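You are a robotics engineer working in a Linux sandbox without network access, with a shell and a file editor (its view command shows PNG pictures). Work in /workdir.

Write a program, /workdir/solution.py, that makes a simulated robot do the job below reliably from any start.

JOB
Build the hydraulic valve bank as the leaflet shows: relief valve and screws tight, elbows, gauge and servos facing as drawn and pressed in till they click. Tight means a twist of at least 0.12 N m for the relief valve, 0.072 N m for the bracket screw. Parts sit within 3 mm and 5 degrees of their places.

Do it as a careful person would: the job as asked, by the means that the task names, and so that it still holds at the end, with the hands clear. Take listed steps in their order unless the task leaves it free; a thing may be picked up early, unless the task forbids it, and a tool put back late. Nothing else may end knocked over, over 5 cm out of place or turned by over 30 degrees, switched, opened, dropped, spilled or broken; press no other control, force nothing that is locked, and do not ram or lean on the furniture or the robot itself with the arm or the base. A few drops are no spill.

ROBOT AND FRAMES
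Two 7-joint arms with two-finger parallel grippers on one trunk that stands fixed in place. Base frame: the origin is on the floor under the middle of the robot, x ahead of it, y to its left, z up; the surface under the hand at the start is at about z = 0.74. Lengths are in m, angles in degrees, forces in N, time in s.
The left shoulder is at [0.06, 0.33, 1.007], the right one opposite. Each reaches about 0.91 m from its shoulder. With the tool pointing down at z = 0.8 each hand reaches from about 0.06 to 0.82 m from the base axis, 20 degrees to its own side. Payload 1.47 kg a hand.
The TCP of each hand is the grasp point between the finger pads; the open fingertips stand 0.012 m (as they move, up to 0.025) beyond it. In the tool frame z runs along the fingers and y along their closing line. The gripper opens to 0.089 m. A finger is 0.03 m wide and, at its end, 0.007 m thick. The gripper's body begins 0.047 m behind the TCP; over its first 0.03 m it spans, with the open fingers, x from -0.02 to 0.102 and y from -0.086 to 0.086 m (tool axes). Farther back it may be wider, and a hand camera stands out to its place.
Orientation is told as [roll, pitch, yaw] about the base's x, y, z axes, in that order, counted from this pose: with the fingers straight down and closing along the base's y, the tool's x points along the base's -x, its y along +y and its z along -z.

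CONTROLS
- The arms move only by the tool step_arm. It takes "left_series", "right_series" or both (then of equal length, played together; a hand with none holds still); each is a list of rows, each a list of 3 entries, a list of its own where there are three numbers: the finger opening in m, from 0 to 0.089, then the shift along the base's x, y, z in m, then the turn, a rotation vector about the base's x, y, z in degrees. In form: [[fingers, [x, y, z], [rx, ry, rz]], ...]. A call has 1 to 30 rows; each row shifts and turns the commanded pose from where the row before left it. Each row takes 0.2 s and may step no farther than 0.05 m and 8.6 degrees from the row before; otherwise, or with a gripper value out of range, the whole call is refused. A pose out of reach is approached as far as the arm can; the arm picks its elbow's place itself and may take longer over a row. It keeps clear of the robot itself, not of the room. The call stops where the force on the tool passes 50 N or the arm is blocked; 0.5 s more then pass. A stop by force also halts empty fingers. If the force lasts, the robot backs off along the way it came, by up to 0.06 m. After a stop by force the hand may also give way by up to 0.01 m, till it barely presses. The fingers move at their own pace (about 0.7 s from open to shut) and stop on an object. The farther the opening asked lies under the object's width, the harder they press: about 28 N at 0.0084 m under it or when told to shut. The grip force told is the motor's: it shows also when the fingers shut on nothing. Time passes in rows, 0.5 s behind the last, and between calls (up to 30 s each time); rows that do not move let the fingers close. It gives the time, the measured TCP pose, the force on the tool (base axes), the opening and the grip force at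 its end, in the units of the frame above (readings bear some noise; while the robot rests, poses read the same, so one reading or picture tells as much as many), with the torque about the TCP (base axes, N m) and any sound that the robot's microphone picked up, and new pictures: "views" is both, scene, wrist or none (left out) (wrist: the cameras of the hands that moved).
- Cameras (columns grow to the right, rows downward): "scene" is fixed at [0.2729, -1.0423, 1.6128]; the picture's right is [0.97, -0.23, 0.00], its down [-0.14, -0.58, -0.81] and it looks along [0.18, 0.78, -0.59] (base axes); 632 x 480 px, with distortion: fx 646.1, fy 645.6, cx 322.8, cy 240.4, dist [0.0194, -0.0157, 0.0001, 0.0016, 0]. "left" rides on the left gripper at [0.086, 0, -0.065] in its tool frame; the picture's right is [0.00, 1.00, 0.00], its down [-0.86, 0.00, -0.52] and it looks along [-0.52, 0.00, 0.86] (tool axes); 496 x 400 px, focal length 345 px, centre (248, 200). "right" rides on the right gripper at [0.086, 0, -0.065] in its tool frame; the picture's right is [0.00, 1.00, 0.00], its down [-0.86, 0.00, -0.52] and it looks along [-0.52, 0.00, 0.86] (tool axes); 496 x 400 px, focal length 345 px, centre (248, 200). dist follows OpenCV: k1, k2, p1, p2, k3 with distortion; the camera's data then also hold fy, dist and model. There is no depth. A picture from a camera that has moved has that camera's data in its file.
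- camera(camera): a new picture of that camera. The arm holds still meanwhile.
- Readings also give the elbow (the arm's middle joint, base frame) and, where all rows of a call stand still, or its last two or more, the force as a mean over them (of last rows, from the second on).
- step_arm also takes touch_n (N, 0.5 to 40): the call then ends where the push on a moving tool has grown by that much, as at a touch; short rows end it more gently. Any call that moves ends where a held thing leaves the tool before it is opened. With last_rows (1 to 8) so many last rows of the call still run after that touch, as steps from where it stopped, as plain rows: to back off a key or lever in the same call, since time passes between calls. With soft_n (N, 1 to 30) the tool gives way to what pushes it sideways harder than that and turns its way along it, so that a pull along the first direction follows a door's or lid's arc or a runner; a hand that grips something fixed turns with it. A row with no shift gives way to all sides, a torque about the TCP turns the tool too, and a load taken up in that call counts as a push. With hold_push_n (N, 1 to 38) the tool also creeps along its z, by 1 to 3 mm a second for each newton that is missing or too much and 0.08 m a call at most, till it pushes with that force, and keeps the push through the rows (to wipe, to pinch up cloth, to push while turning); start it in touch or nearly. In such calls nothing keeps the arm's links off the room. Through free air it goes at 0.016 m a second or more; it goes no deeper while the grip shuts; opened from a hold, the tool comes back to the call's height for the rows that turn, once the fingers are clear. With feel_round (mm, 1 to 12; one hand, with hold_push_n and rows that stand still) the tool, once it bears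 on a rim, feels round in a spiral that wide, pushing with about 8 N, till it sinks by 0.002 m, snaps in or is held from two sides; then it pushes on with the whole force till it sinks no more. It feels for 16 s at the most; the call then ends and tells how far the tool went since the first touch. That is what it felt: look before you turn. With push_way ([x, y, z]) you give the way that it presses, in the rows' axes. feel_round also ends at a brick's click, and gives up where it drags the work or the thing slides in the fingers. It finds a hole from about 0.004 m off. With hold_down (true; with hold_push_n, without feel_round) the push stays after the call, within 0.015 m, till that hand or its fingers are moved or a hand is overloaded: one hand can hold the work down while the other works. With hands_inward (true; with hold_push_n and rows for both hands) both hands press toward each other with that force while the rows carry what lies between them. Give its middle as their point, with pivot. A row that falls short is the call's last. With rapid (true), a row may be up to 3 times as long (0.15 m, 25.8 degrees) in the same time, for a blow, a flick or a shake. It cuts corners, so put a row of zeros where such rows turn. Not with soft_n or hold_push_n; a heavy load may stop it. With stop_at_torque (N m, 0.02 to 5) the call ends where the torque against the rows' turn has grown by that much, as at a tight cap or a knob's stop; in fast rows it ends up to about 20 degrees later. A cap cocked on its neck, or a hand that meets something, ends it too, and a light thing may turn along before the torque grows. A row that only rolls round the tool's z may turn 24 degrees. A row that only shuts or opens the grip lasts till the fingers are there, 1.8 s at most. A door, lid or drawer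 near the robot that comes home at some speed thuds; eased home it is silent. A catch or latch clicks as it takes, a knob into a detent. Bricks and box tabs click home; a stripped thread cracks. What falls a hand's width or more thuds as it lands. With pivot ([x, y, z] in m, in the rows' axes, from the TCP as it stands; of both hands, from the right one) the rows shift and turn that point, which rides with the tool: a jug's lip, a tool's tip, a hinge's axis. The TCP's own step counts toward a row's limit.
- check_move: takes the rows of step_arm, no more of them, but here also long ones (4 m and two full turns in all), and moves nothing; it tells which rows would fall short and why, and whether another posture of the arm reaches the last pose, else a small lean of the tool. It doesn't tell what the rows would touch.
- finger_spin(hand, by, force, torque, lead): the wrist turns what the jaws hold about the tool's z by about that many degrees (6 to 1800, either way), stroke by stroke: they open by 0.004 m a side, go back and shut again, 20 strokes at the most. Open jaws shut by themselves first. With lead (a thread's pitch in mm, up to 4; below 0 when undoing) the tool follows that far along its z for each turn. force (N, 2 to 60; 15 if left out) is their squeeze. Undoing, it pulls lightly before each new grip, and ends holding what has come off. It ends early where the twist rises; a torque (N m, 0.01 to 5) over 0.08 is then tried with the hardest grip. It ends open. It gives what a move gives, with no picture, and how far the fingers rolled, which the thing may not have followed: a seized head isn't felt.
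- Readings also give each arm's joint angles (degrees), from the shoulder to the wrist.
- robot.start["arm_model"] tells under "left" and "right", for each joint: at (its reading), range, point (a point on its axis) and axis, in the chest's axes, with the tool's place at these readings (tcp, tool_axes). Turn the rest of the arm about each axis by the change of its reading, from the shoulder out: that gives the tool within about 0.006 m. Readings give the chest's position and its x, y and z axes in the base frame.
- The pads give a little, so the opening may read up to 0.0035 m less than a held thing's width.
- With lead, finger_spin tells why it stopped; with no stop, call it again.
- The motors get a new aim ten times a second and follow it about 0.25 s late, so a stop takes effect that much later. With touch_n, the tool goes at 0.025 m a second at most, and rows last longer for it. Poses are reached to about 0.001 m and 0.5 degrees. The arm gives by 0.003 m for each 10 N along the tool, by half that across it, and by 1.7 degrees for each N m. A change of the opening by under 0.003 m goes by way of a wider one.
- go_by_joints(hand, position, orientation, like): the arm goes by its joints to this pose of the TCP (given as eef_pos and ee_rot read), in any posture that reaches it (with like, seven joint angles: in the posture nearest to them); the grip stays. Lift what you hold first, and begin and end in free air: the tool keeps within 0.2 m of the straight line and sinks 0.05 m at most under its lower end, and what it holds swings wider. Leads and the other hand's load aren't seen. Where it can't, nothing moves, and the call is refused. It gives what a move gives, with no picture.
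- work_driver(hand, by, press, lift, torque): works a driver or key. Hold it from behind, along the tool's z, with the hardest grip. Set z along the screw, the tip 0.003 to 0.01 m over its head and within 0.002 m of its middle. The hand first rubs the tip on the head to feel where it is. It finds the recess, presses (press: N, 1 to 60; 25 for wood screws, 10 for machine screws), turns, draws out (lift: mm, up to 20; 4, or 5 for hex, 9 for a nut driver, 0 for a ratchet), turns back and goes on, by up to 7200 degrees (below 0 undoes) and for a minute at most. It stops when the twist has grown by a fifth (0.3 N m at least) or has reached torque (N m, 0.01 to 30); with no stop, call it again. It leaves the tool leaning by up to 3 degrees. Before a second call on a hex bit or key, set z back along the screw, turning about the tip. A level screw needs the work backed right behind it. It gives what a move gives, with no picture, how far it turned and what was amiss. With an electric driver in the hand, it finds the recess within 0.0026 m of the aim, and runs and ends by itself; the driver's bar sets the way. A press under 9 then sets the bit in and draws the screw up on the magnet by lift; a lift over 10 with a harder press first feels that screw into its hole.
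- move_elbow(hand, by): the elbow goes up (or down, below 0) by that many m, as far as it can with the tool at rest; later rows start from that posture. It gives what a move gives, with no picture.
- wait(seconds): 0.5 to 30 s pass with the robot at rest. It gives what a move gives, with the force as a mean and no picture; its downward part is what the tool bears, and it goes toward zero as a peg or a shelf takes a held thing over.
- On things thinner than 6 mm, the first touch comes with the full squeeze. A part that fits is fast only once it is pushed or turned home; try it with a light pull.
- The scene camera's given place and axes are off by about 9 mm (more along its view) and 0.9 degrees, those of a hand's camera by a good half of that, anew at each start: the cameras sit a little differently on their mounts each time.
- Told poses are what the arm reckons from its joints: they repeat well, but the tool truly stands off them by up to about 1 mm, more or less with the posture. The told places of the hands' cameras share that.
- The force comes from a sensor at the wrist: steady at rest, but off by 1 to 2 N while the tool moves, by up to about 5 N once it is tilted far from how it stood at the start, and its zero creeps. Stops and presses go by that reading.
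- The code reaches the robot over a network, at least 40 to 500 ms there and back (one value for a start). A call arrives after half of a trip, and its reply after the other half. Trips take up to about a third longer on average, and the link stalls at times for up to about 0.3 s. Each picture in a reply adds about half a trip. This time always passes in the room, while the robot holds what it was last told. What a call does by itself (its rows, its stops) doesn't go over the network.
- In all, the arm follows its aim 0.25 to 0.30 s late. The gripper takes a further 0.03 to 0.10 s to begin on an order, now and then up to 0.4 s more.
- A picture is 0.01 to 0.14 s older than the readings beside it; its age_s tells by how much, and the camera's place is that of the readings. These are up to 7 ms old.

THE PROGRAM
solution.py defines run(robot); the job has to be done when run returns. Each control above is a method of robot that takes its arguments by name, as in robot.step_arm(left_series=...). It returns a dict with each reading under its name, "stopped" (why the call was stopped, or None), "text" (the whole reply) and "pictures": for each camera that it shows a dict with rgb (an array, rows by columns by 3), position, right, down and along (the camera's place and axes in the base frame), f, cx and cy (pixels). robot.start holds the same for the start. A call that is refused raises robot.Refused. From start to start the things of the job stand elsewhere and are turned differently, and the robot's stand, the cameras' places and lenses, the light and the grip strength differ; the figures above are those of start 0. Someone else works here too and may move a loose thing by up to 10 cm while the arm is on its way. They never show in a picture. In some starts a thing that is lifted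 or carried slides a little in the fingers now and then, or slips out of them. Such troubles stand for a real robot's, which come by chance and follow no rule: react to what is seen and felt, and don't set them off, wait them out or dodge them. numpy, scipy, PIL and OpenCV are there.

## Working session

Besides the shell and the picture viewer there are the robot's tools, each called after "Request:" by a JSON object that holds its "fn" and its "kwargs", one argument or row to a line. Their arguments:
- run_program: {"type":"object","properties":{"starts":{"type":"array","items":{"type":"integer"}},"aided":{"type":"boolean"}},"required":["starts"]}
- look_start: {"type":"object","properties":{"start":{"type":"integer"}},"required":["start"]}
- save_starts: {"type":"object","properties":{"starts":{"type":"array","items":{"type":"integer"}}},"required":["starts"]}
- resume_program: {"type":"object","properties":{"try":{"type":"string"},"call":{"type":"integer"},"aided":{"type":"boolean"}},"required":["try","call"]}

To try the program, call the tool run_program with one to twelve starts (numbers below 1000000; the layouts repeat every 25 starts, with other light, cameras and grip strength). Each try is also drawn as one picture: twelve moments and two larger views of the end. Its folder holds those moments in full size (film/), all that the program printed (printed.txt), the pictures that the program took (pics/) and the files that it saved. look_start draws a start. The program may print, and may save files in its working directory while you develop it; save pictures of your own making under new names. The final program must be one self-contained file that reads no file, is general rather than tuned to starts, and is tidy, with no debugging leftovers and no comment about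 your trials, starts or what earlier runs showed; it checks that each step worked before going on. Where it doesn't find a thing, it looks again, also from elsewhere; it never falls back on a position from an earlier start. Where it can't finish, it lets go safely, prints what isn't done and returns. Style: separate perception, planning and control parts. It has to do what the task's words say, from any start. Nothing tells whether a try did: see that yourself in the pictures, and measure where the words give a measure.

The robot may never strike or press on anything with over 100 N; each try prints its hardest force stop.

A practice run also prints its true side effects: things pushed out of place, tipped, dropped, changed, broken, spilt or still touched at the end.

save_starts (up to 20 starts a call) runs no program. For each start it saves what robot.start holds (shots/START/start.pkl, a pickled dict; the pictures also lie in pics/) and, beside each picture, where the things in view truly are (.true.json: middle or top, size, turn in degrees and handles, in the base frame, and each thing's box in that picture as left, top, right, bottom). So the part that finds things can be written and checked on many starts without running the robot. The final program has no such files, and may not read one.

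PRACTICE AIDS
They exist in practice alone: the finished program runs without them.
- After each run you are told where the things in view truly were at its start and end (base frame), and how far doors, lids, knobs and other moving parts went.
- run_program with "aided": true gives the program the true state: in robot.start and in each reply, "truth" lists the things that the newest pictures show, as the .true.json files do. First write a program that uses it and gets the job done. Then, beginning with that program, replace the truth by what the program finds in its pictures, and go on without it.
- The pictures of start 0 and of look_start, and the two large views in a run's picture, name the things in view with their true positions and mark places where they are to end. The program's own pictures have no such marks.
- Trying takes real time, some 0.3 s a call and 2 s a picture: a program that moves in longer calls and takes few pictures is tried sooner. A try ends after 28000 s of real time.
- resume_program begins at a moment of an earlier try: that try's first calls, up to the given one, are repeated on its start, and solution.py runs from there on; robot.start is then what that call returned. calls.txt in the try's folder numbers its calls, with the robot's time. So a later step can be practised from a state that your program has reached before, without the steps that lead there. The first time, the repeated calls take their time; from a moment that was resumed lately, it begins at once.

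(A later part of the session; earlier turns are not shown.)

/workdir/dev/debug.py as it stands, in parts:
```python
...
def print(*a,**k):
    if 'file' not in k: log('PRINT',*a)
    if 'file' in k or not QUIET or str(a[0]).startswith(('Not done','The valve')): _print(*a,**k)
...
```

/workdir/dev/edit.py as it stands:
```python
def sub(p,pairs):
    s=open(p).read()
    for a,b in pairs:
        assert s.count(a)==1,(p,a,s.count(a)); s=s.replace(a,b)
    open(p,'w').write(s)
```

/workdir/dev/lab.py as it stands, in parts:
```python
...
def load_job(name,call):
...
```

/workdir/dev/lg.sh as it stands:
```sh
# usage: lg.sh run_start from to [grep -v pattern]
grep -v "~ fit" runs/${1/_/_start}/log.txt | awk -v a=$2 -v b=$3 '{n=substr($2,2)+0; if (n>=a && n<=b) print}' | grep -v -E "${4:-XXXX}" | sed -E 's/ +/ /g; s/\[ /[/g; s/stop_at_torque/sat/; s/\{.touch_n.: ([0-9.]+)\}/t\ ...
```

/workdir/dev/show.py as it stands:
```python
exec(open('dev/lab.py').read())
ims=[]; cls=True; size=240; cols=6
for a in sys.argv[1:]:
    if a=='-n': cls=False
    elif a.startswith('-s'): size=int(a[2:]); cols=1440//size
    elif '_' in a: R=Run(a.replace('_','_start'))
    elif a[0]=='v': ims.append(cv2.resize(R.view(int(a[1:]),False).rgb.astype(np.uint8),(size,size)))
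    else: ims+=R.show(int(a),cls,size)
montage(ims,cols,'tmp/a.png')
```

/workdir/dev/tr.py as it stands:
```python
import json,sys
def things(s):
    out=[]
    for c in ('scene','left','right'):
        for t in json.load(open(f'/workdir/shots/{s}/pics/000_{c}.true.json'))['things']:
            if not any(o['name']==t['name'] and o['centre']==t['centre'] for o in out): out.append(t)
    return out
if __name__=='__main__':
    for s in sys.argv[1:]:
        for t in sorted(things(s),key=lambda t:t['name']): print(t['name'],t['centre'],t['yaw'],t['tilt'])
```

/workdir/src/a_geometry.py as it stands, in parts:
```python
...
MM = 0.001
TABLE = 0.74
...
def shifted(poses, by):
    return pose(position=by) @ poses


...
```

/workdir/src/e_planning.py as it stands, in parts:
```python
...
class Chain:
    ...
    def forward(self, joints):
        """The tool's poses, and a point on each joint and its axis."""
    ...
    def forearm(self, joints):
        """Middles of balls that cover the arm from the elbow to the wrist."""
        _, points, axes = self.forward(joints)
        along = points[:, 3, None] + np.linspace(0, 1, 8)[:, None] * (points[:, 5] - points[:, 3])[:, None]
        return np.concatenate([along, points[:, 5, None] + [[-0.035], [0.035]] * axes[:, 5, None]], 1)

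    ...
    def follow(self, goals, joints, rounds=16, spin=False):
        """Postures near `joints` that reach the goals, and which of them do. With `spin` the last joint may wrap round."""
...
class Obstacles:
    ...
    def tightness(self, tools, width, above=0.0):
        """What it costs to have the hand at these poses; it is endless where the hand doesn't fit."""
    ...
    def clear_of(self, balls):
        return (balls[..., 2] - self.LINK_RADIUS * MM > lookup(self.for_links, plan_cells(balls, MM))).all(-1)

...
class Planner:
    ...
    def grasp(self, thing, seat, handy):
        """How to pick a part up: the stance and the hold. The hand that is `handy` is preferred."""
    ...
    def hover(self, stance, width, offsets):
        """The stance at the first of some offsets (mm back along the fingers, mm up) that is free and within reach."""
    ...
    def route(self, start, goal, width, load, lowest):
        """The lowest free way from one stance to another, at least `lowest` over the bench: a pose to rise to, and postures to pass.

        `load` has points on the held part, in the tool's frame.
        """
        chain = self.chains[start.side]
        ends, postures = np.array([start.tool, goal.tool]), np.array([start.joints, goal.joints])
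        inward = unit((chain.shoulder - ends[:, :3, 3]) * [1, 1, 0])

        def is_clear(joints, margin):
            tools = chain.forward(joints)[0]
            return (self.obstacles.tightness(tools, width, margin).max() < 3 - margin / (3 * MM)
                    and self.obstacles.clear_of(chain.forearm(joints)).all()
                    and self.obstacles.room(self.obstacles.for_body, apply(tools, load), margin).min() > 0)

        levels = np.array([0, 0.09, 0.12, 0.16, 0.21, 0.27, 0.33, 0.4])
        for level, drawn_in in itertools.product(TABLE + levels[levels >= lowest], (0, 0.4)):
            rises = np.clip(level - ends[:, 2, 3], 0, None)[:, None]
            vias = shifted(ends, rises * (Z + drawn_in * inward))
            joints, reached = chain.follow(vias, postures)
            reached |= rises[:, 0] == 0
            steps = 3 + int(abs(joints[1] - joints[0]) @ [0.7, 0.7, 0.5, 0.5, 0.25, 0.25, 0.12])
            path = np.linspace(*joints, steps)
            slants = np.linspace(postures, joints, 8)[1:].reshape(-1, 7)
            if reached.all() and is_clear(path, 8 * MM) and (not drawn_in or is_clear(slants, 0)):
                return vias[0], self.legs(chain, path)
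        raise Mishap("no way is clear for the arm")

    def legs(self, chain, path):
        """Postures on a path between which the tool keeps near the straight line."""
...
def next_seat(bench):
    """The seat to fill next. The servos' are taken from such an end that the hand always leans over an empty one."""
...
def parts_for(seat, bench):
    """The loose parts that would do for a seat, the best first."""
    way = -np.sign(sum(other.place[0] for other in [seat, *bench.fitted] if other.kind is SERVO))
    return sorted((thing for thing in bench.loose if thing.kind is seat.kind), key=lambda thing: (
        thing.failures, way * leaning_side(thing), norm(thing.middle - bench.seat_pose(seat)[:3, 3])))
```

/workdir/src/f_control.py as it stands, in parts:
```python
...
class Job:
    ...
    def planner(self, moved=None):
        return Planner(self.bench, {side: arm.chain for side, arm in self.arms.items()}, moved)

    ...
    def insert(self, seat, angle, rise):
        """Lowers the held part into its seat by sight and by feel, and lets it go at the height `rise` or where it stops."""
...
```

```bash
cd /workdir && W=330 bash dev/lg.sh 028_0 407 407; bash dev/lg.sh 028_13 379 533 "moved|travel|follow.*(block|gauge)" | head -120
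```

```text
 840.2 #407 . step {'hold_push_n': 8, 'feel_round': 4, 'push_way': [0, 0, -1]} [539. 20.3 790. ] f [0.4 -0.5 1.1] tz0.0 gap28.0 g28.0 j7 -9.7 the right tool went since the first touch: [-0.0005, 0.0006, -0.0011]|heard: snap|stopped in row 2: it sank and bears again, or is held from two sides
 765.2 #379 ~ seated 131 (v379) red elbow m0.76 [569.8 63.9 761.2] yaw-86.8 up[1 -4 100] e[0.4 -0.4 -0.6] tyaw-87.0 tilt0
 765.2 #379 off [0.2 0.1 0.3]
 765.2 #379 = find_placed -0.4149 
 765.2 #379 fill gauge
 765.2 #379 examine gauge m0.98 [564.8 -259.4 748.3] yaw175.4 up[0 0 100] e[-27.2 74.6 -0.6] tyaw-136.0 tilt180
 779.2 #387 = search (gauge m0.78 [592.5 -333.3 759.3] yaw-179.2 up[0 -1 -100] e[0.5 0.6 0.2] tyaw-136.0 tilt180) 
 779.2 #387 examine gauge m0.78 [592.5 -333.3 759.3] yaw-179.2 up[0 -1 -100] e[0.5 0.6 0.2] tyaw-136.0 tilt180
 790.1 #394 = search (gauge m0.67 [593.1 -333.9 758.6] yaw177.3 up[0 0 -100] e[1.1 0.1 -0.5] tyaw-136.0 tilt180) 
 790.1 #394 pick gauge m0.67 [593.1 -333.9 758.6] yaw177.3 up[0 0 -100] e[1.1 0.1 -0.5] tyaw-136.0 tilt180 gauge
 790.1 #394 = grasp (right [583.4 -342.8 765.5] tilt65 q[-29 55 0 117 -75 -63 8], hold w28 slant115 [-0.7 0. 14.8]) [15s]
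 812.0 #398 . step t6 [581.9 -343. 781.4] f [0.1 0.2 0.3] tz0.01 gap34.8 g0.1 j7 9.0 
 814.5 #399 . step t4 [582.6 -342.2 765.3] f [0.4 0. 0.4] tz0.05 gap34.8 g0.0 j7 6.3 
 817.9 #402 HELD kept [-1 1 -100] e[-0.8 0.5 0.3] tyaw-136.0 tilt180
 817.9 #402 = seating None 
 817.9 #402 lay_down gauge
 817.9 #402 = laying [500. -38. 757.] up[71 -71 0] [7s]
 840.6 #408 . step t4 [500.4 -31.9 775.2] f [0. 0.1 0. ] tz0.0 gap27.6 g27.2 j7 -36.9 
 842.9 #409 . step t2.5 [499.3 -31.2 769.4] f [0.2 0.1 1. ] tz-0.02 gap27.6 g27.2 j7 -36.3 stopped in row 6: TOUCH
 846.2 #411 examine gauge m0.00 [500. -38. 757.] yaw180.0 up[71 -71 0] e[-93. 290.9 -42. ] tyaw-136.0 tilt180
 855.4 #416 = search (gauge m0.45 [496.2 -39.7 748.4] yaw-179.3 up[-5 -71 70] e[0.1 -0.3 -2.1] tyaw-165.0 tilt92) 
 855.4 #416 pick gauge m0.45 [496.2 -39.7 748.4] yaw-179.3 up[-5 -71 70] e[0.1 -0.3 -2.1] tyaw-165.0 tilt92 gauge
 855.4 #416 = grasp (right [495.5 -59. 771.5] tilt36 q[21 24 4 126 69 33 -125], hold w28 slant10 [2.3 0. 30.1]) 
 869.7 #420 . step t6 [496.1 -58.9 787.5] f [0.3 0.5 0.3] tz0.04 gap34.1 g0.0 j7 -122.0 
 872.5 #421 . step t4 [495.3 -58.7 771.9] f [0.5 0.4 0.2] tz0.07 gap34.1 g0.0 j7 -124.6 
 875.9 #424 HELD kept [-5 -71 70] e[0.3 0.4 -1.7] tyaw-163.0 tilt93
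 875.9 #424 = seating (60, 0) 
 875.9 #424 insert gauge 60 0
 883.4 #426 HELD kept [0 0 100] e[0.4 0.8 -1.9] tyaw-108.0 tilt47
 887.0 #427 . step t4 [570.3 21.8 810. ] f [0.4 0.7 0.3] tz0.0 gap27.6 g26.7 j7 145.8 
 887.0 #428 HELD kept [0 0 100] e[1.1 1.8 -2.2] tyaw-108.0 tilt47
 889.6 #429 . step t4 [570.2 21.4 804.4] f [0.1 0.5 -0.1] tz0.01 gap27.6 g27.1 j7 145.6 
 889.6 #430 HELD kept [0 0 100] e[1. 1.4 -0.8] tyaw-108.0 tilt47
 892.0 #431 . step t4 [570.5 21.6 802.3] f [0.2 0.5 0.1] tz0.01 gap27.6 g26.2 j7 146.5 
 894.0 #432 . step t3 [570.2 21.6 797.1] f [0.3 0.3 0.4] tz0.01 gap27.6 g26.7 j7 145.9 stopped in row 5: TOUCH
 897.1 #434 check gauge
 897.1 #435 ~ seated 146 (v435) gauge m0.57 [572.3 24.9 773.8] yaw-91.5 up[-1 4 100] e[1.1 1.8 6.8] tyaw-106.0 tilt55
 897.1 #435 off [-0.2 0.1 12.6]
 897.1 #435 = find_placed -4.467 
 897.1 #435 PRINT gauge: the gauge sits askew
 897.1 #435 pick gauge m0.00 [572.3 24.9 773.8] yaw-82.9 up[0 0 100] e[1.3 1.9 6.8] tyaw-106.0 tilt55 gauge
 897.1 #435 = grasp (right [572.3 24.9 804.1] tilt0 q[35 40 0 88 0 53 118], hold w28 slant0 [0. -0. 30.3]) [3s]
 903.2 #437 PRINT gauge: the gauge is not where it was
 903.2 #437 examine gauge m0.00 [572.3 24.9 773.8] yaw-82.9 up[0 0 100] e[1.3 1.9 6.8] tyaw-106.0 tilt55
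 910.3 #442 = search (gauge m0.49 [452.6 31.4 749.1] yaw-14.3 up[0 0 100] e[-118.5 8.4 -17.9] tyaw-106.0 tilt55) 
 910.3 #442 examine gauge m0.49 [452.6 31.4 749.1] yaw-14.3 up[0 0 100] e[-118.5 8.4 -17.9] tyaw-106.0 tilt55
 916.4 #446 = search () 
 916.4 #446 look_for gauge
 923.3 #450 = search () 
 923.3 #450 look_for gauge
 923.3 #450 survey
 959.9 #471 park
 995.4 #492 look_for gauge
 995.4 #492 survey
1042.9 #510 park
1075.4 #531 park
1099.4 #533 PRINT Not done: gauge, servo plate, bracket screw 1, bracket screw 2, servo 1, servo 2, servo 3
1099.4 #533 END real 934.2719449996948 cpu 184.131930732
```

```bash
cd /workdir && bash dev/lg.sh 028_7 174 263 "moved|travel|follow.*(block)" | head -90; grep -h "feel_round" runs/028_start*/log.txt | cut -c1-20,130-330
```

```text
 345.8 #174 ~ seated 57 (v174) spool m0.68 [573.7 35.2 761.1] yaw-96.1 up[-1 1 100] e[-0.3 -0.8 0.2] tyaw111.0 tilt0
 345.8 #174 off [-0.1 -0.1 0.1]
 345.8 #174 = find_placed 0.1766 
 345.8 #174 fill spool 3
 345.8 #174 look_for spool
 352.8 #179 = search () 
 352.8 #179 look_for spool
 352.8 #179 survey
 383.6 #199 park
 417.5 #222 pick spool m0.85 [677. 147. 755.8] yaw2.1 up[0 0 100] e[-0. -2. -0.1] tyaw86.0 tilt0 spool 3
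 417.5 #222 = grasp (left [676.9 147. 781.3] tilt0 q[16 46 1 81 -1 53 139], hold w15 slant0 [-0. 0. 25.5]) [3s]
 417.5 #222 park
 448.5 #228 ~ follow 77 (v228) spool m0.91 [677.1 147.1 755.8] yaw5.3 up[0 0 100] e[0.1 -1.9 -0.1] tyaw86.0 tilt0
 453.3 #229 . step t6 [677.1 147. 797.3] f [0.8 0.1 0. ] tz0.0 gap21.6 g0.0 j7 141.3 
 455.9 #230 . step t4 [677. 147.2 781. ] f [0.8 0.2 -0.2] tz0.0 gap21.2 g0.0 j7 141.1 
 459.1 #233 ~ follow 78 (v233) spool m0.83 [677.1 146.8 800.3] yaw5.4 up[1 -1 100] e[0.1 -1.2 -0.6] tyaw86.0 tilt0
 459.1 #233 HELD kept [1 -1 100] e[0.3 -1.2 0.4] tyaw86.0 tilt0
 459.1 #233 = seating (-90, 0.001429) 
 459.1 #233 insert spool 3 -90 0.001429
 464.5 #235 ~ follow 79 (v235) spool m0.86 [569.7 1.8 810.2] yaw174.3 up[0 0 100] e[-1.3 0.8 -3.7] tyaw-105.0 tilt0
 464.5 #235 HELD kept [0 0 100] e[-0.8 -0. -1. ] tyaw-105.0 tilt0
 467.8 #236 . step t4 [570.2 -0.7 811.5] f [0.7 0.2 0. ] tz0.01 gap14.8 g27.9 j7 -30.0 
 467.8 #237 ~ follow 81 (v237) spool m0.87 [569.6 0.3 783.3] yaw173.9 up[0 1 100] e[-1.4 0.3 -3.6] tyaw-106.0 tilt0
 467.8 #237 HELD SLID [0 1 100] e[-1.4 0.3 -3.6] tyaw-106.0 tilt0
 469.8 #238 . step t4 [570. -1.1 809.5] f [0.9 0.3 -0.2] tz0.0 gap14.8 g27.8 j7 -29.3 
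 469.8 #239 ~ follow 83 (v239) spool m0.87 [569.4 0.4 781.2] yaw173.9 up[-1 0 100] e[-1.6 1.4 -2.7] tyaw-106.0 tilt1
 469.8 #239 HELD kept [0 -1 100] e[-1.6 1.4 -2.6] tyaw-106.0 tilt1
 472.0 #240 . step t4 [570.4 -2.7 806.8] f [0.6 0.6 -0.2] tz-0.01 gap14.8 g27.8 j7 -29.2 
 474.0 #241 . step t3 [570.3 -1.7 802.9] f [0.6 0.8 0. ] tz0.0 gap14.8 g27.5 j7 -29.2 stopped in row 5: TOUCH
 477.6 #242 . step {'hold_push_n': 8, 'feel_round': 4, 'push_way': [0, 0, -1]} [569.5 -0.3 787.2] f [1.5 0.5 0.6] tz0.0 gap14.8 g28.0 j7 -29.4 the left tool went since th
 480.5 #244 check spool 3
 480.5 #245 ~ seated 86 (v245) spool m0.55 [569.5 -0. 763.2] yaw-94.7 up[-1 0 100] e[-0.5 -0. 2.3] tyaw-104.0 tilt0
 480.5 #245 off [-0.3 0.1 2.8]
 480.5 #245 = find_placed -1.345 
 480.5 #245 PRINT spool 3: the spool 3 sits askew
 480.5 #245 pick spool m0.00 [569.5 -0. 763.2] yaw-94.7 up[0 0 100] e[-0.5 -0. 2.3] tyaw-104.0 tilt0 spool 3
 480.5 #245 = grasp (left [569.5 -0. 788.6] tilt0 q[29 39 5 93 -4 49 -29], hold w15 slant0 [0. 0. 25.5]) 
 484.8 #247 ~ follow 87 (v247) spool m0.73 [570.5 -2.1 763.1] yaw-92.4 up[0 0 100] e[0.5 -2.1 2.2] tyaw-104.0 tilt0
 488.9 #248 . step t6 [570.5 -1.9 805.1] f [0.8 0.2 -0.2] tz0.01 gap21.6 g0.1 j7 -25.9 
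 491.6 #249 . step t4 [570.4 -2.5 788.9] f [0.7 0.5 0.1] tz0.01 gap21.6 g0.0 j7 -26.2 
 494.8 #252 ~ follow 88 (v252) spool m0.81 [570.1 -1.9 807.1] yaw-92.6 up[-1 -1 100] e[0.1 -1.9 1.2] tyaw-104.0 tilt1
 494.8 #252 HELD kept [0 0 100] e[-0.1 -2. 1.7] tyaw-104.0 tilt1
 494.8 #252 = seating (0, 0) 
 494.8 #252 insert spool 3 0 0
 496.9 #254 ~ follow 89 (v254) spool m0.85 [569. 1. 808.6] yaw-96.0 up[-1 0 100] e[-0. -1. -1.3] tyaw-107.0 tilt1
 496.9 #254 HELD kept [0 0 100] e[0.4 -2.1 1.3] tyaw-107.0 tilt1
 500.0 #255 . step t4 [569.8 -0.8 812.8] f [1.1 0.5 0. ] tz0.0 gap14.8 g27.5 j7 -30.3 
 500.0 #256 ~ follow 91 (v256) spool m0.85 [569.2 0.4 784.7] yaw-96.0 up[-2 -1 100] e[-0.8 -1.6 -0.2] tyaw-107.0 tilt1
 500.0 #256 HELD kept [0 0 100] e[-0.4 -2.6 2.1] tyaw-107.0 tilt1
 502.2 #257 . step t4 [569.4 -1.3 806.7] f [0.7 0.6 -0.1] tz0.01 gap14.8 g27.7 j7 -30.2 
 502.2 #258 ~ follow 93 (v258) spool m0.83 [569.4 -1. 779.9] yaw-96.0 up[-2 -1 100] e[0.4 -3. 1. ] tyaw-107.0 tilt1
 502.2 #258 HELD kept [0 0 100] e[0.2 -3.1 2. ] tyaw-107.0 tilt1
 504.3 #259 . step t4 [569.7 -1.7 805.1] f [1.2 -0.4 0.9] tz0.0 gap14.8 g28.0 j7 -29.8 
 507.9 #260 . step t3 [569.5 -1.3 789.1] f [0.7 0.5 0.8] tz0.01 gap14.8 g27.6 j7 -30.1 stopped in row 14: TOUCH
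 510.9 #262 check spool 3
 510.9 #263 ~ seated 96 (v263) spool m0.70 [568.5 0.4 760.6] yaw-95.3 up[1 1 100] e[-0.5 -0.6 -0.3] tyaw-107.0 tilt0
 510.9 #263 off [-0.1 0.1 -0.2]
 510.9 #263 = find_placed -1.063 
 510.9 #263 fill coupling 1
 510.9 #263 pick coupling m0.78 [682.4 93.9 739.9] yaw-4.1 up[0 0 100] e[-0.6 -2.1 0.1] tyaw-103.0 tilt0 coupling 1
 510.9 #263 = grasp (left [682.4 93.9 771.4] tilt0 q[21 52 0 72 0 56 -134], hold w15 slant0 [-0. -0. 31.5]) [3s]
 145.9 #75      . stp22.4 g27.4 j7 137.9 the left tool went since the first touch: [0.0012, 0.0008, -0.0015]
 328.6 #163     . stp14.8 g28.1 j7 132.3 the left tool went since the first touch: [-0.0009, 0.0, -0.0034]
 446.1 #220     . stgap14.4 g27.9 j7 130.1 the left tool went since the first touch: [-0.0023, 0.0013, -0.0049]
 499.2 #239     . stgap14.8 g28.1 j7 130.3 the left tool went since the first touch: [-0.0005, 0.0019, -0.0053]
 765.3 #366     . stgap20.8 g27.9 j7 -78.5 the right tool went since the first touch: [0.0004, 0.0003, -0.0008]|heard: snap|stopped in row 2 (right hand): it sank and bears again, or is held from two sides; the commanded 
 840.2 #407     . stap28.0 g28.0 j7 -9.7 the right tool went since the first touch: [-0.0005, 0.0006, -0.0011]|heard: snap|stopped in row 2 (right hand): it sank and bears again, or is held from two sides; the commanded p
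 400.8 #197     . st gap14.8 g26.3 j7 80.8 the right tool went since the first touch: [0.0004, -0.0007, 0.0]
 629.7 #308     . stgap20.8 g26.7 j7 -65.6 the left tool went since the first touch: [-0.0003, -0.0084, -0.0031]
 154.4 #75      . st22.4 g28.1 j7 140.2 the left tool went since the first touch: [0.0003, 0.0034, -0.0044]
 477.6 #242     . st4.8 g28.0 j7 -29.4 the left tool went since the first touch: [-0.001, 0.0014, -0.0156]|stopped in row 2 (left hand): it sank and bears again, or is held from two sides; the commanded pose is now th
 678.0 #347     . st gap21.2 g27.8 j7 -146.1 the right tool went since the first touch: [-0.0011, -0.001, -0.0076]|stopped in row 2 (right hand): it sank and bears again, or is held from two sides; the commanded pose is n
 130.2 #79      . st22.8 g25.3 j7 -136.2 the right tool went since the first touch: [-0.0037, -0.0008, -0.0051]|stopped in row 2 (right hand): it sank and bears again, or is held from two sides; the commanded pose is now 
 255.5 #148     . st gap14.8 g25.3 j7 -48.2 the right tool went since the first touch: [-0.0012, -0.0008, 0.0]
 299.8 #175     . stap14.8 g24.5 j7 142.1 the left tool went since the first touch: [-0.0011, 0.0008, -0.0142]|stopped in row 2 (left hand): it sank and bears again, or is held from two sides; the commanded pose is now th
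 337.5 #197     . stgap14.8 g24.6 j7 139.6 the left tool went since the first touch: [-0.0016, 0.0008, -0.0143]|stopped in row 2 (left hand): it sank and bears again, or is held from two sides; the commanded pose is now t
 449.7 #254     . stgap14.5 g25.1 j7 139.1 the left tool went since the first touch: [0.0001, 0.0014, -0.0075]
```

```bash
cd /workdir && W=200 bash dev/lg.sh 028_0 364 381 "moved|travel|follow" | head -30; W=200 bash dev/lg.sh 028_13 300 329 "moved|travel|follow.*elbow" | head -40;  python dev/show.py 028_13 v413 v416 v424 v435 -s360
```

```text
 761.3 #364 . step t4 [527.6 64.3 802.1] f [0.6 -0.5 1.8] tz0.01 gap20.8 g27.8 j7 -79.4 
 763.0 #365 . step t3 [527.1 64. 797.8] f [0.3 -0.3 1.5] tz0.01 gap20.8 g27.3 j7 -79.5 stopped in row 5: TOUCH
 765.3 #366 . step {'hold_push_n': 8, 'feel_round': 4, 'push_way': [0, 0, -1]} [527.7 64.6 789.9] f [0.1 -0.9 2.3] tz0.03 gap20.8 g27.9 j7 -78.5 the right tool went since the first touch: [0.0004, 0.0
 768.2 #368 check red elbow
 768.2 #369 ~ seated 126 (v369) red elbow m0.81 [548.4 58.1 761. ] yaw-27.2 up[4 -2 100] e[0.2 -0.8 -0.9] tyaw-28.0 tilt0
 768.2 #369 off [0.3 0.2 -0. ]
 768.2 #369 = find_placed -75.55 
 768.2 #369 fasten red elbow -75.55
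 768.2 #369 = last_grip (right [548.4 58.1 794.4] tilt0 q[38 41 0 88 0 51 -24], hold w12 slant0 [-0. -0. 33.4], -75.55) 
 772.8 #372 ~ seated 128 (v372) red elbow m0.77 [547.6 59.7 760.9] yaw-28.4 up[1 -1 100] e[-0.5 0.7 -1. ] tyaw-28.0 tilt0
 772.8 #372 off [0. 0.3 0. ]
 772.8 #372 = find_placed -74.28 
 775.7 #373 . step t6 [548.1 59.7 810.2] f [-0.1 0.3 0.4] tz0.0 gap18.8 g0.0 j7 -22.6 
 778.2 #374 . step t4 [546.7 59.5 793.7] f [-0.1 -0.4 0.3] tz0.01 gap18.8 g0.1 j7 -22.5 
 779.2 #375 . step t4 [547.9 59.3 794.3] f [0.1 0.5 0.2] tz0.0 gap18.8 g0.0 j7 -22.9 
 780.5 #376 . step [547.8 59.7 795.4] f [-0.4 -0.2 1.3] tz0.0 gap12.0 g28.6 j7 -22.9 heard: pop
 785.8 #378 . step t14 [548.2 59.7 794.5] f [-5.6 -3.8 12.4] tz0.06 gap12.0 g27.8 j7 45.0 heard: snap
 789.6 #380 check red elbow
 789.6 #381 ~ seated 130 (v381) red elbow m0.79 [547.7 59.8 760.8] yaw-102.3 up[-1 -2 100] e[-0.7 0.7 -1.1] tyaw-102.0 tilt0
 789.6 #381 off [-0.2 0.2 0.3]
 789.6 #381 = find_placed -0.3219 
 789.6 #381 fill gauge
 789.6 #381 examine gauge m0.95 [518.1 -304.4 748.1] yaw87.6 up[0 0 100] e[1.1 2.6 -0.9] tyaw82.0 tilt0
 609.0 #301 HELD kept [0 0 100] e[2.1 0.9 -0.2] tyaw4.0 tilt11
 609.0 #301 ~ follow 106 (v301) valve block m0.83 [573.5 13.5 761.9] yaw-86.7 up[0 0 100] e[1. 1.2] tyaw-87.0
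 612.6 #302 . step t4 [553.5 -53.4 803.9] f [-1.7 -0.3 1.2] tz0.01 gap20.8 g26.7 j7 -69.2 
 612.6 #303 HELD kept [0 0 100] e[2.3 0.9 -0.5] tyaw3.0 tilt11
 612.6 #303 ~ follow 108 (v303) valve block m0.80 [573.5 13.4 761.6] yaw-86.5 up[0 0 100] e[1. 1.2] tyaw-87.0
 615.1 #304 . step t4 [554.1 -54. 798.3] f [-2.2 -0.5 1.2] tz0.02 gap20.8 g26.9 j7 -68.3 
 615.1 #305 HELD kept [0 0 100] e[1.9 1.5 -1.1] tyaw4.0 tilt11
 615.1 #305 ~ follow 110 (v305) valve block m0.76 [573.7 13.7 761.8] yaw-86.6 up[0 0 100] e[1.2 1.4] tyaw-87.0
 617.4 #306 . step t4 [553.3 -52.7 796.2] f [-1.6 -0.6 1.5] tz0.04 gap20.8 g26.9 j7 -67.8 
 619.4 #307 . step t3 [554.5 -53.5 793.3] f [-1.4 -0.6 1.7] tz0.03 gap20.8 g26.8 j7 -67.5 stopped in row 6: TOUCH
 629.7 #308 . step {'hold_push_n': 8, 'feel_round': 4, 'push_way': [0, 0, -1]} [554.3 -62. 790. ] f [1.1 -3.8 7.4] tz0.04 gap20.8 g26.7 j7 -65.6 the left tool went since the first touch: [-0.0003, -0.
 633.4 #310 check blue elbow
 643.5 #317 ~ follow 111 (v314, v317) valve block m0.86 [572.1 4.8 761.7] yaw-87.2 up[0 0 100] e[0.5 1.1] tyaw-87.0
 643.5 #317 ~ seated 112 (v314, v317) blue elbow m0.77 [575.2 -55.8 763.7] yaw18.5 up[-1 1 100] e[0.6 0.9 0.6] tyaw18.0 tilt0
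 643.5 #317 off [-0.4 0.2 1.8]
 643.5 #317 = find_placed -105.7 
 643.5 #317 fasten blue elbow -105.7
 643.5 #317 = last_grip (left [575.2 -55.8 797.1] tilt0 q[33 45 5 81 -4 55 -32], hold w12 slant0 [-0. 0. 33.4], -105.7) 
 648.6 #320 ~ follow 113 (v320) valve block m0.86 [571.4 4.5 761.4] yaw-87.3 up[0 0 100] e[-0.2 0.9] tyaw-87.0
 648.6 #320 ~ seated 114 (v320) blue elbow m0.80 [574.9 -56.4 763.3] yaw16.9 up[1 0 100] e[0.2 0.3 0.3] tyaw18.0 tilt0
 648.6 #320 off [-0. 0.6 2. ]
 648.6 #320 = find_placed -104.2 
 651.9 #321 . step t6 [575.2 -55.8 811.9] f [0. -0.4 0.7] tz-0.02 gap18.9 g0.1 j7 -33.2 
 654.6 #322 . step t4 [575. -56.9 797.1] f [-0.5 0.1 1.2] tz-0.01 gap18.9 g0.0 j7 -33.0 
 655.8 #323 . step t4 [575.4 -56.9 797.5] f [-0.4 -0.2 0.9] tz-0.01 gap18.9 g0.0 j7 -33.2 
 664.1 #326 . step t14 [575.1 -56.8 796.1] f [-0.7 0. 1. ] tz0.01 gap12.0 g26.7 j7 -127.6 heard: snap|stopped in row 10: TOUCH
 667.3 #328 check blue elbow
 667.3 #329 ~ follow 115 (v329) valve block m0.88 [572.2 4.1 761.8] yaw-87.0 up[0 0 100] e[0.7 0.6] tyaw-87.0
 667.3 #329 ~ seated 116 (v329) blue elbow m0.86 [575.2 -56.8 763. ] yaw-86.7 up[0 0 100] e[-0.3 0.9 1.1] tyaw-87.0 tilt0
 667.3 #329 off [-0. -0.2 1.1]
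 667.3 #329 = find_placed -0.256 
 667.3 #329 fill red elbow
 667.3 #329 examine red elbow m0.68 [511.2 -372.8 745.6] yaw164.5 up[-100 0 0] e[1.3 -1.4 -0.4] tyaw-70.0 tilt90Traceback (most recent call last):
  File "/workdir/dev/show.py", line 7, in <module>
    elif a[0]=='v': ims.append(cv2.resize(R.view(int(a[1:]),False).rgb.astype(np.uint8),(size,size)))
                                          ~~~~~~^^^^^^^^^^^^^^^^^^
  File "<string>", line 52, in view
KeyError: 413
```

View /workdir/tmp/a.png

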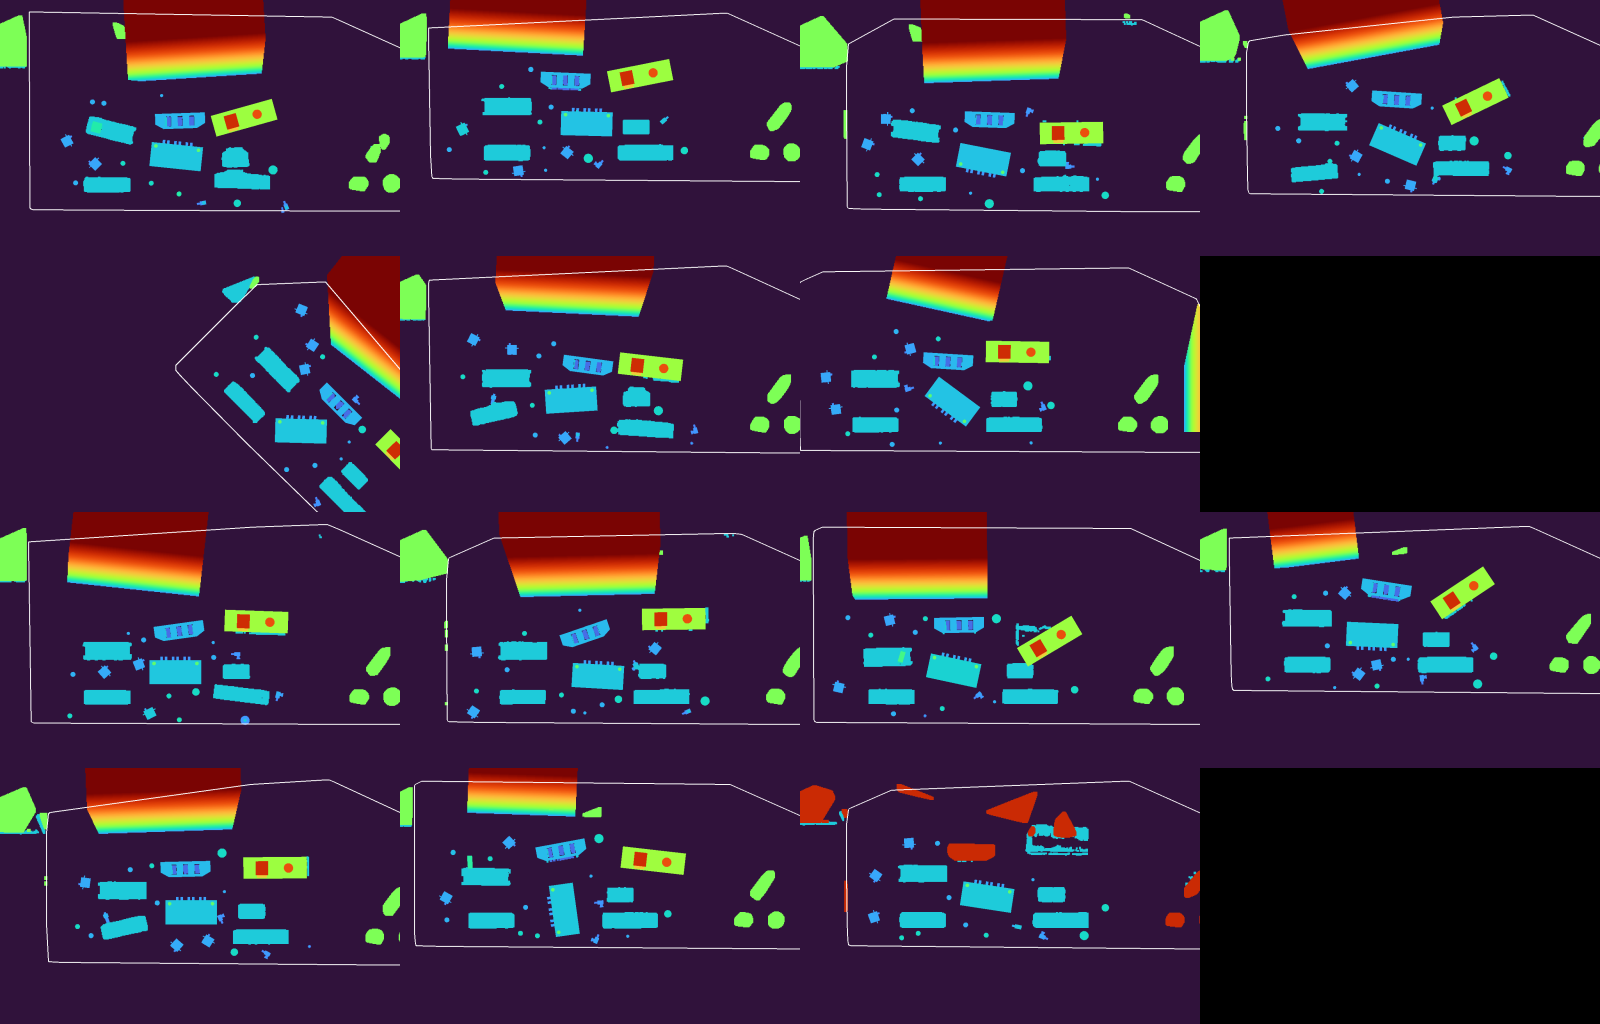

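```bash
cd /workdir && grep "~ fit" runs/028_start13/log.txt | awk '{n=substr($2,2)+0; if (n>=387 && n<=446) print}' | sed -E 's/ +/ /g' | cut -c1-150; python dev/show.py 028_13 v414 v416 v424 v435 -s360
```

```text
 779.2 #387 ~ fit 132 (v383) gauge m0.78 [ 592.5 -333.3 759.3] yaw-179.2 up[ 0 -1 -100] e[0.5 0.6 0.2] tyaw-136.0 tilt180
 790.1 #394 ~ fit 133 (v389, v394) gauge m0.67 [ 593.1 -333.9 758.6] yaw177.3 up[ 0 0 -100] e[ 1.1 0.1 -0.5] tyaw-136.0 tilt180
 855.4 #416 ~ fit 136 (v416, v414) gauge m0.45 [496.2 -39.7 748.4] yaw93.3 up[71 -5 70] e[ 0.1 -0.3 -2.1] tyaw-165.0 tilt92
 910.3 #442 ~ fit 148 (v442) gauge m0.49 [452.6 31.4 749.1] yaw-14.3 up[ 0 0 100] e[-118.5 8.4 -17.9] tyaw-106.0 tilt55
```

View /workdir/tmp/a.png

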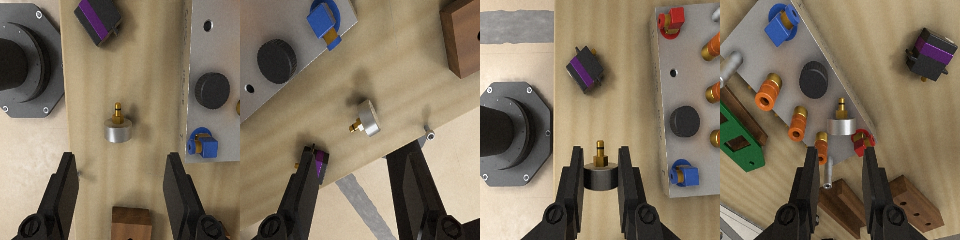

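```bash
cd /workdir && sed -i 's/montage(ims,cols,/montage(ims,cols,/' dev/show.py && cat dev/util.py | grep -A12 "def montage"; cat > tmp/e.py <<'EOF'
import sys; sys.path.insert(0,'dev')
from edit import sub
sub('src/e_planning.py',[
('''        for level, drawn_in in itertools.product(TABLE + levels[levels >= lowest], (0, 0.4)):
            rises = np.clip(level - ends[:, 2, 3], 0, None)[:, None]
            vias = shifted(ends, rises * (Z + drawn_in * inward))
            joints, reached = chain.follow(vias, postures)
            reached |= rises[:, 0] == 0
            steps = 3 + int(abs(joints[1] - joints[0]) @ [0.7, 0.7, 0.5, 0.5, 0.25, 0.25, 0.12])
            path = np.linspace(*joints, steps)
            slants = np.linspace(postures, joints, 8)[1:].reshape(-1, 7)
            if reached.all() and is_clear(path, 8 * MM) and (not drawn_in or is_clear(slants, 0)):
                return vias[0], self.legs(chain, path)
''','''        for level, drawn_in in itertools.product(TABLE + levels[levels >= lowest], (0, 0.4, -0.4)):
            rises = np.clip(level - ends[:, 2, 3], 0, None)[:, None]
            joints, reached = chain.follow(shifted(ends, rises * (Z + drawn_in * inward)), postures)
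            path = np.linspace(*joints, 3 + int(abs(joints[1] - joints[0]) @ [0.7, 0.7, 0.5, 0.5, 0.25, 0.25, 0.12]))
            slanting = (rises[:, 0] > 0) & (~reached | bool(drawn_in))
            if is_clear(path, 8 * MM) and all(is_clear(slant[1:], 0) for slant in np.linspace(postures, joints, 8, axis=1)[slanting]):
                return chain.forward(joints)[0][0], self.legs(chain, path)
''')])
EOF
python tmp/e.py; cat > tmp/t.py <<'EOF'
exec(open('dev/lab.py').read())
for name,call in (('028_7',375),('028_8',286)):
    job=load_job(name,call); seat=next_seat(job.bench); part=parts_for(seat,job.bench)[0]
    p=job.planner(part); st,h=p.grasp(part,seat,job.arm.side); hv=p.hover(st,h.width,((45, 30), (25, 35), (0, 45), (0, 30)))
    ch=job.arm.chain; print(ch.low,ch.high); print(st.joints,hv.joints,job.arm.joints)
    via,ps=job.planner().route(job.arm.stance,hv,h.width,np.zeros((1,3)),0); print(via[:3,3],ps,ch.forward(np.array(ps))[0][:,:3,3],hv.tool[:3,3])
EOF
python tmp/t.py
```

```text
def montage(ims,cols,out,scale=1):
    ims=[cv2.resize(np.ascontiguousarray(i),None,fx=scale,fy=scale,interpolation=cv2.INTER_CUBIC) if scale!=1 else i for i in ims]
    h=max(i.shape[0] for i in ims); w=max(i.shape[1] for i in ims)
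    rows=(len(ims)+cols-1)//cols
    M=np.zeros((rows*h,cols*w,3),np.uint8)
    for k,i in enumerate(ims):
        if i.ndim==2: i=np.dstack([i]*3)
        M[k//cols*h:k//cols*h+i.shape[0],k%cols*w:k%cols*w+i.shape[1]]=i
    cv2.imwrite(out,M[:,:,::-1])
def rectify(c,o,ex,ey,xr,yr,s,grid=10,lab=True):
    """picture of the plane o + x ex + y ey (mm), s px per mm; y runs down"""
    xs=np.arange(xr[0],xr[1],1/s); ys=np.arange(yr[0],yr[1],1/s)
    X,Y=np.meshgrid(xs,ys)
[-167. -108. -167.   33. -167.  -87. -167.] [167. 110. 167. 173. 167. 170. 167.]
[ 63.54  50.36  -6.04 139.78  55.07 -66.17  12.04] [ 67.71  39.04  -2.76 147.85  63.08 -66.13   7.67] [  24.5   19.1    3.8  121.    -2.    39.7 -120.5]Traceback (most recent call last):
  File "/workdir/tmp/t.py", line 6, in <module>
    via,ps=job.planner().route(job.arm.stance,hv,h.width,np.zeros((1,3)),0); print(via[:3,3],ps,ch.forward(np.array(ps))[0][:,:3,3],hv.tool[:3,3])
           ~~~~~~~~~~~~~~~~~~~^^^^^^^^^^^^^^^^^^^^^^^^^^^^^^^^^^^^^^^^^^^^^
  File "/workdir/src/e_planning.py", line 455, in route
    raise Mishap("no way is clear for the arm")
Mishap: no way is clear for the arm
```

```bash
cd /workdir && cat > tmp/t.py <<'EOF'
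exec(open('dev/lab.py').read())
for name,call in (('028_7',375),):
    job=load_job(name,call); seat=next_seat(job.bench); part=parts_for(seat,job.bench)[0]
    p=job.planner(part); st,h=p.grasp(part,seat,job.arm.side); hv=p.hover(st,h.width,((45, 30), (25, 35), (0, 45), (0, 30)))
    ch=job.arm.chain; p=job.planner(); ends=np.array([job.arm.tool,hv.tool]); postures=np.array([job.arm.joints,hv.joints])
    print(hv.tool, ch.forearm(hv.joints[None])[0])
    for level in TABLE+np.array([0.12,0.21,0.33]):
        rises=np.clip(level-ends[:,2,3],0,None)[:,None]
        joints,reached=ch.follow(shifted(ends,rises*Z),postures); print(joints,reached)
        path=np.linspace(*joints,14); tools=ch.forward(path)[0]
        print(p.obstacles.tightness(tools,h.width,8*MM),p.obstacles.clear_of(ch.forearm(path)),tools[:,2,3])
EOF
python tmp/t.py
```

```text
[[ 0.43 -0.01  0.9   0.43]
 [-0.01 -1.   -0.01 -0.09]
 [ 0.9  -0.   -0.43  0.82]
 [ 0.    0.    0.    1.  ]] [[ 0.15 -0.12  1.2 ]
 [ 0.15 -0.12  1.15]
 [ 0.15 -0.11  1.1 ]
 [ 0.16 -0.11  1.05]
 [ 0.16 -0.11  1.  ]
 [ 0.17 -0.1   0.95]
 [ 0.17 -0.1   0.9 ]
 [ 0.17 -0.09  0.85]
 [ 0.17 -0.13  0.86]
 [ 0.17 -0.06  0.85]]
[[  24.27   13.48    4.14  118.84   -1.36   47.59 -120.99]
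 [  68.5    29.05   -2.78  150.11   67.    -63.19   -0.26]] [ True  True]
[0. 0. 0. 0. 0. 0. 0. 0. 0. 0. 0. 0. 0. 0.] [ True  True  True  True  True  True  True  True  True  True  True  True  True False] [0.86 0.85 0.84 0.83 0.82 0.81 0.81 0.8  0.8  0.8  0.81 0.82 0.84 0.86]
[[  23.75    6.79    4.68  111.7    -0.67   61.4  -121.48]
 [  70.11   10.6    -2.85  148.96   78.86  -58.36  -22.11]] [ True  True]
[0. 0. 0. 0. 0. 0. 0. 0. 0. 0. 0. 0. 0. 0.] [ True  True  True  True  True  True  True  True  True  True  True  True False False] [0.95 0.94 0.94 0.93 0.93 0.93 0.93 0.93 0.93 0.93 0.93 0.93 0.94 0.95]
[[  22.9     4.3     5.6    94.98   -0.46   80.61 -121.63]
 [  69.23   -5.35   -1.59  136.52   96.79  -58.03  -55.64]] [ True  True]
[0. 0. 0. 0. 0. 0. 0. 0. 0. 0. 0. 0. 0. 0.] [ True  True  True  True  True  True  True  True  True  True  True  True False False] [1.07 1.07 1.08 1.09 1.11 1.12 1.13 1.13 1.13 1.12 1.11 1.1  1.08 1.07]
```

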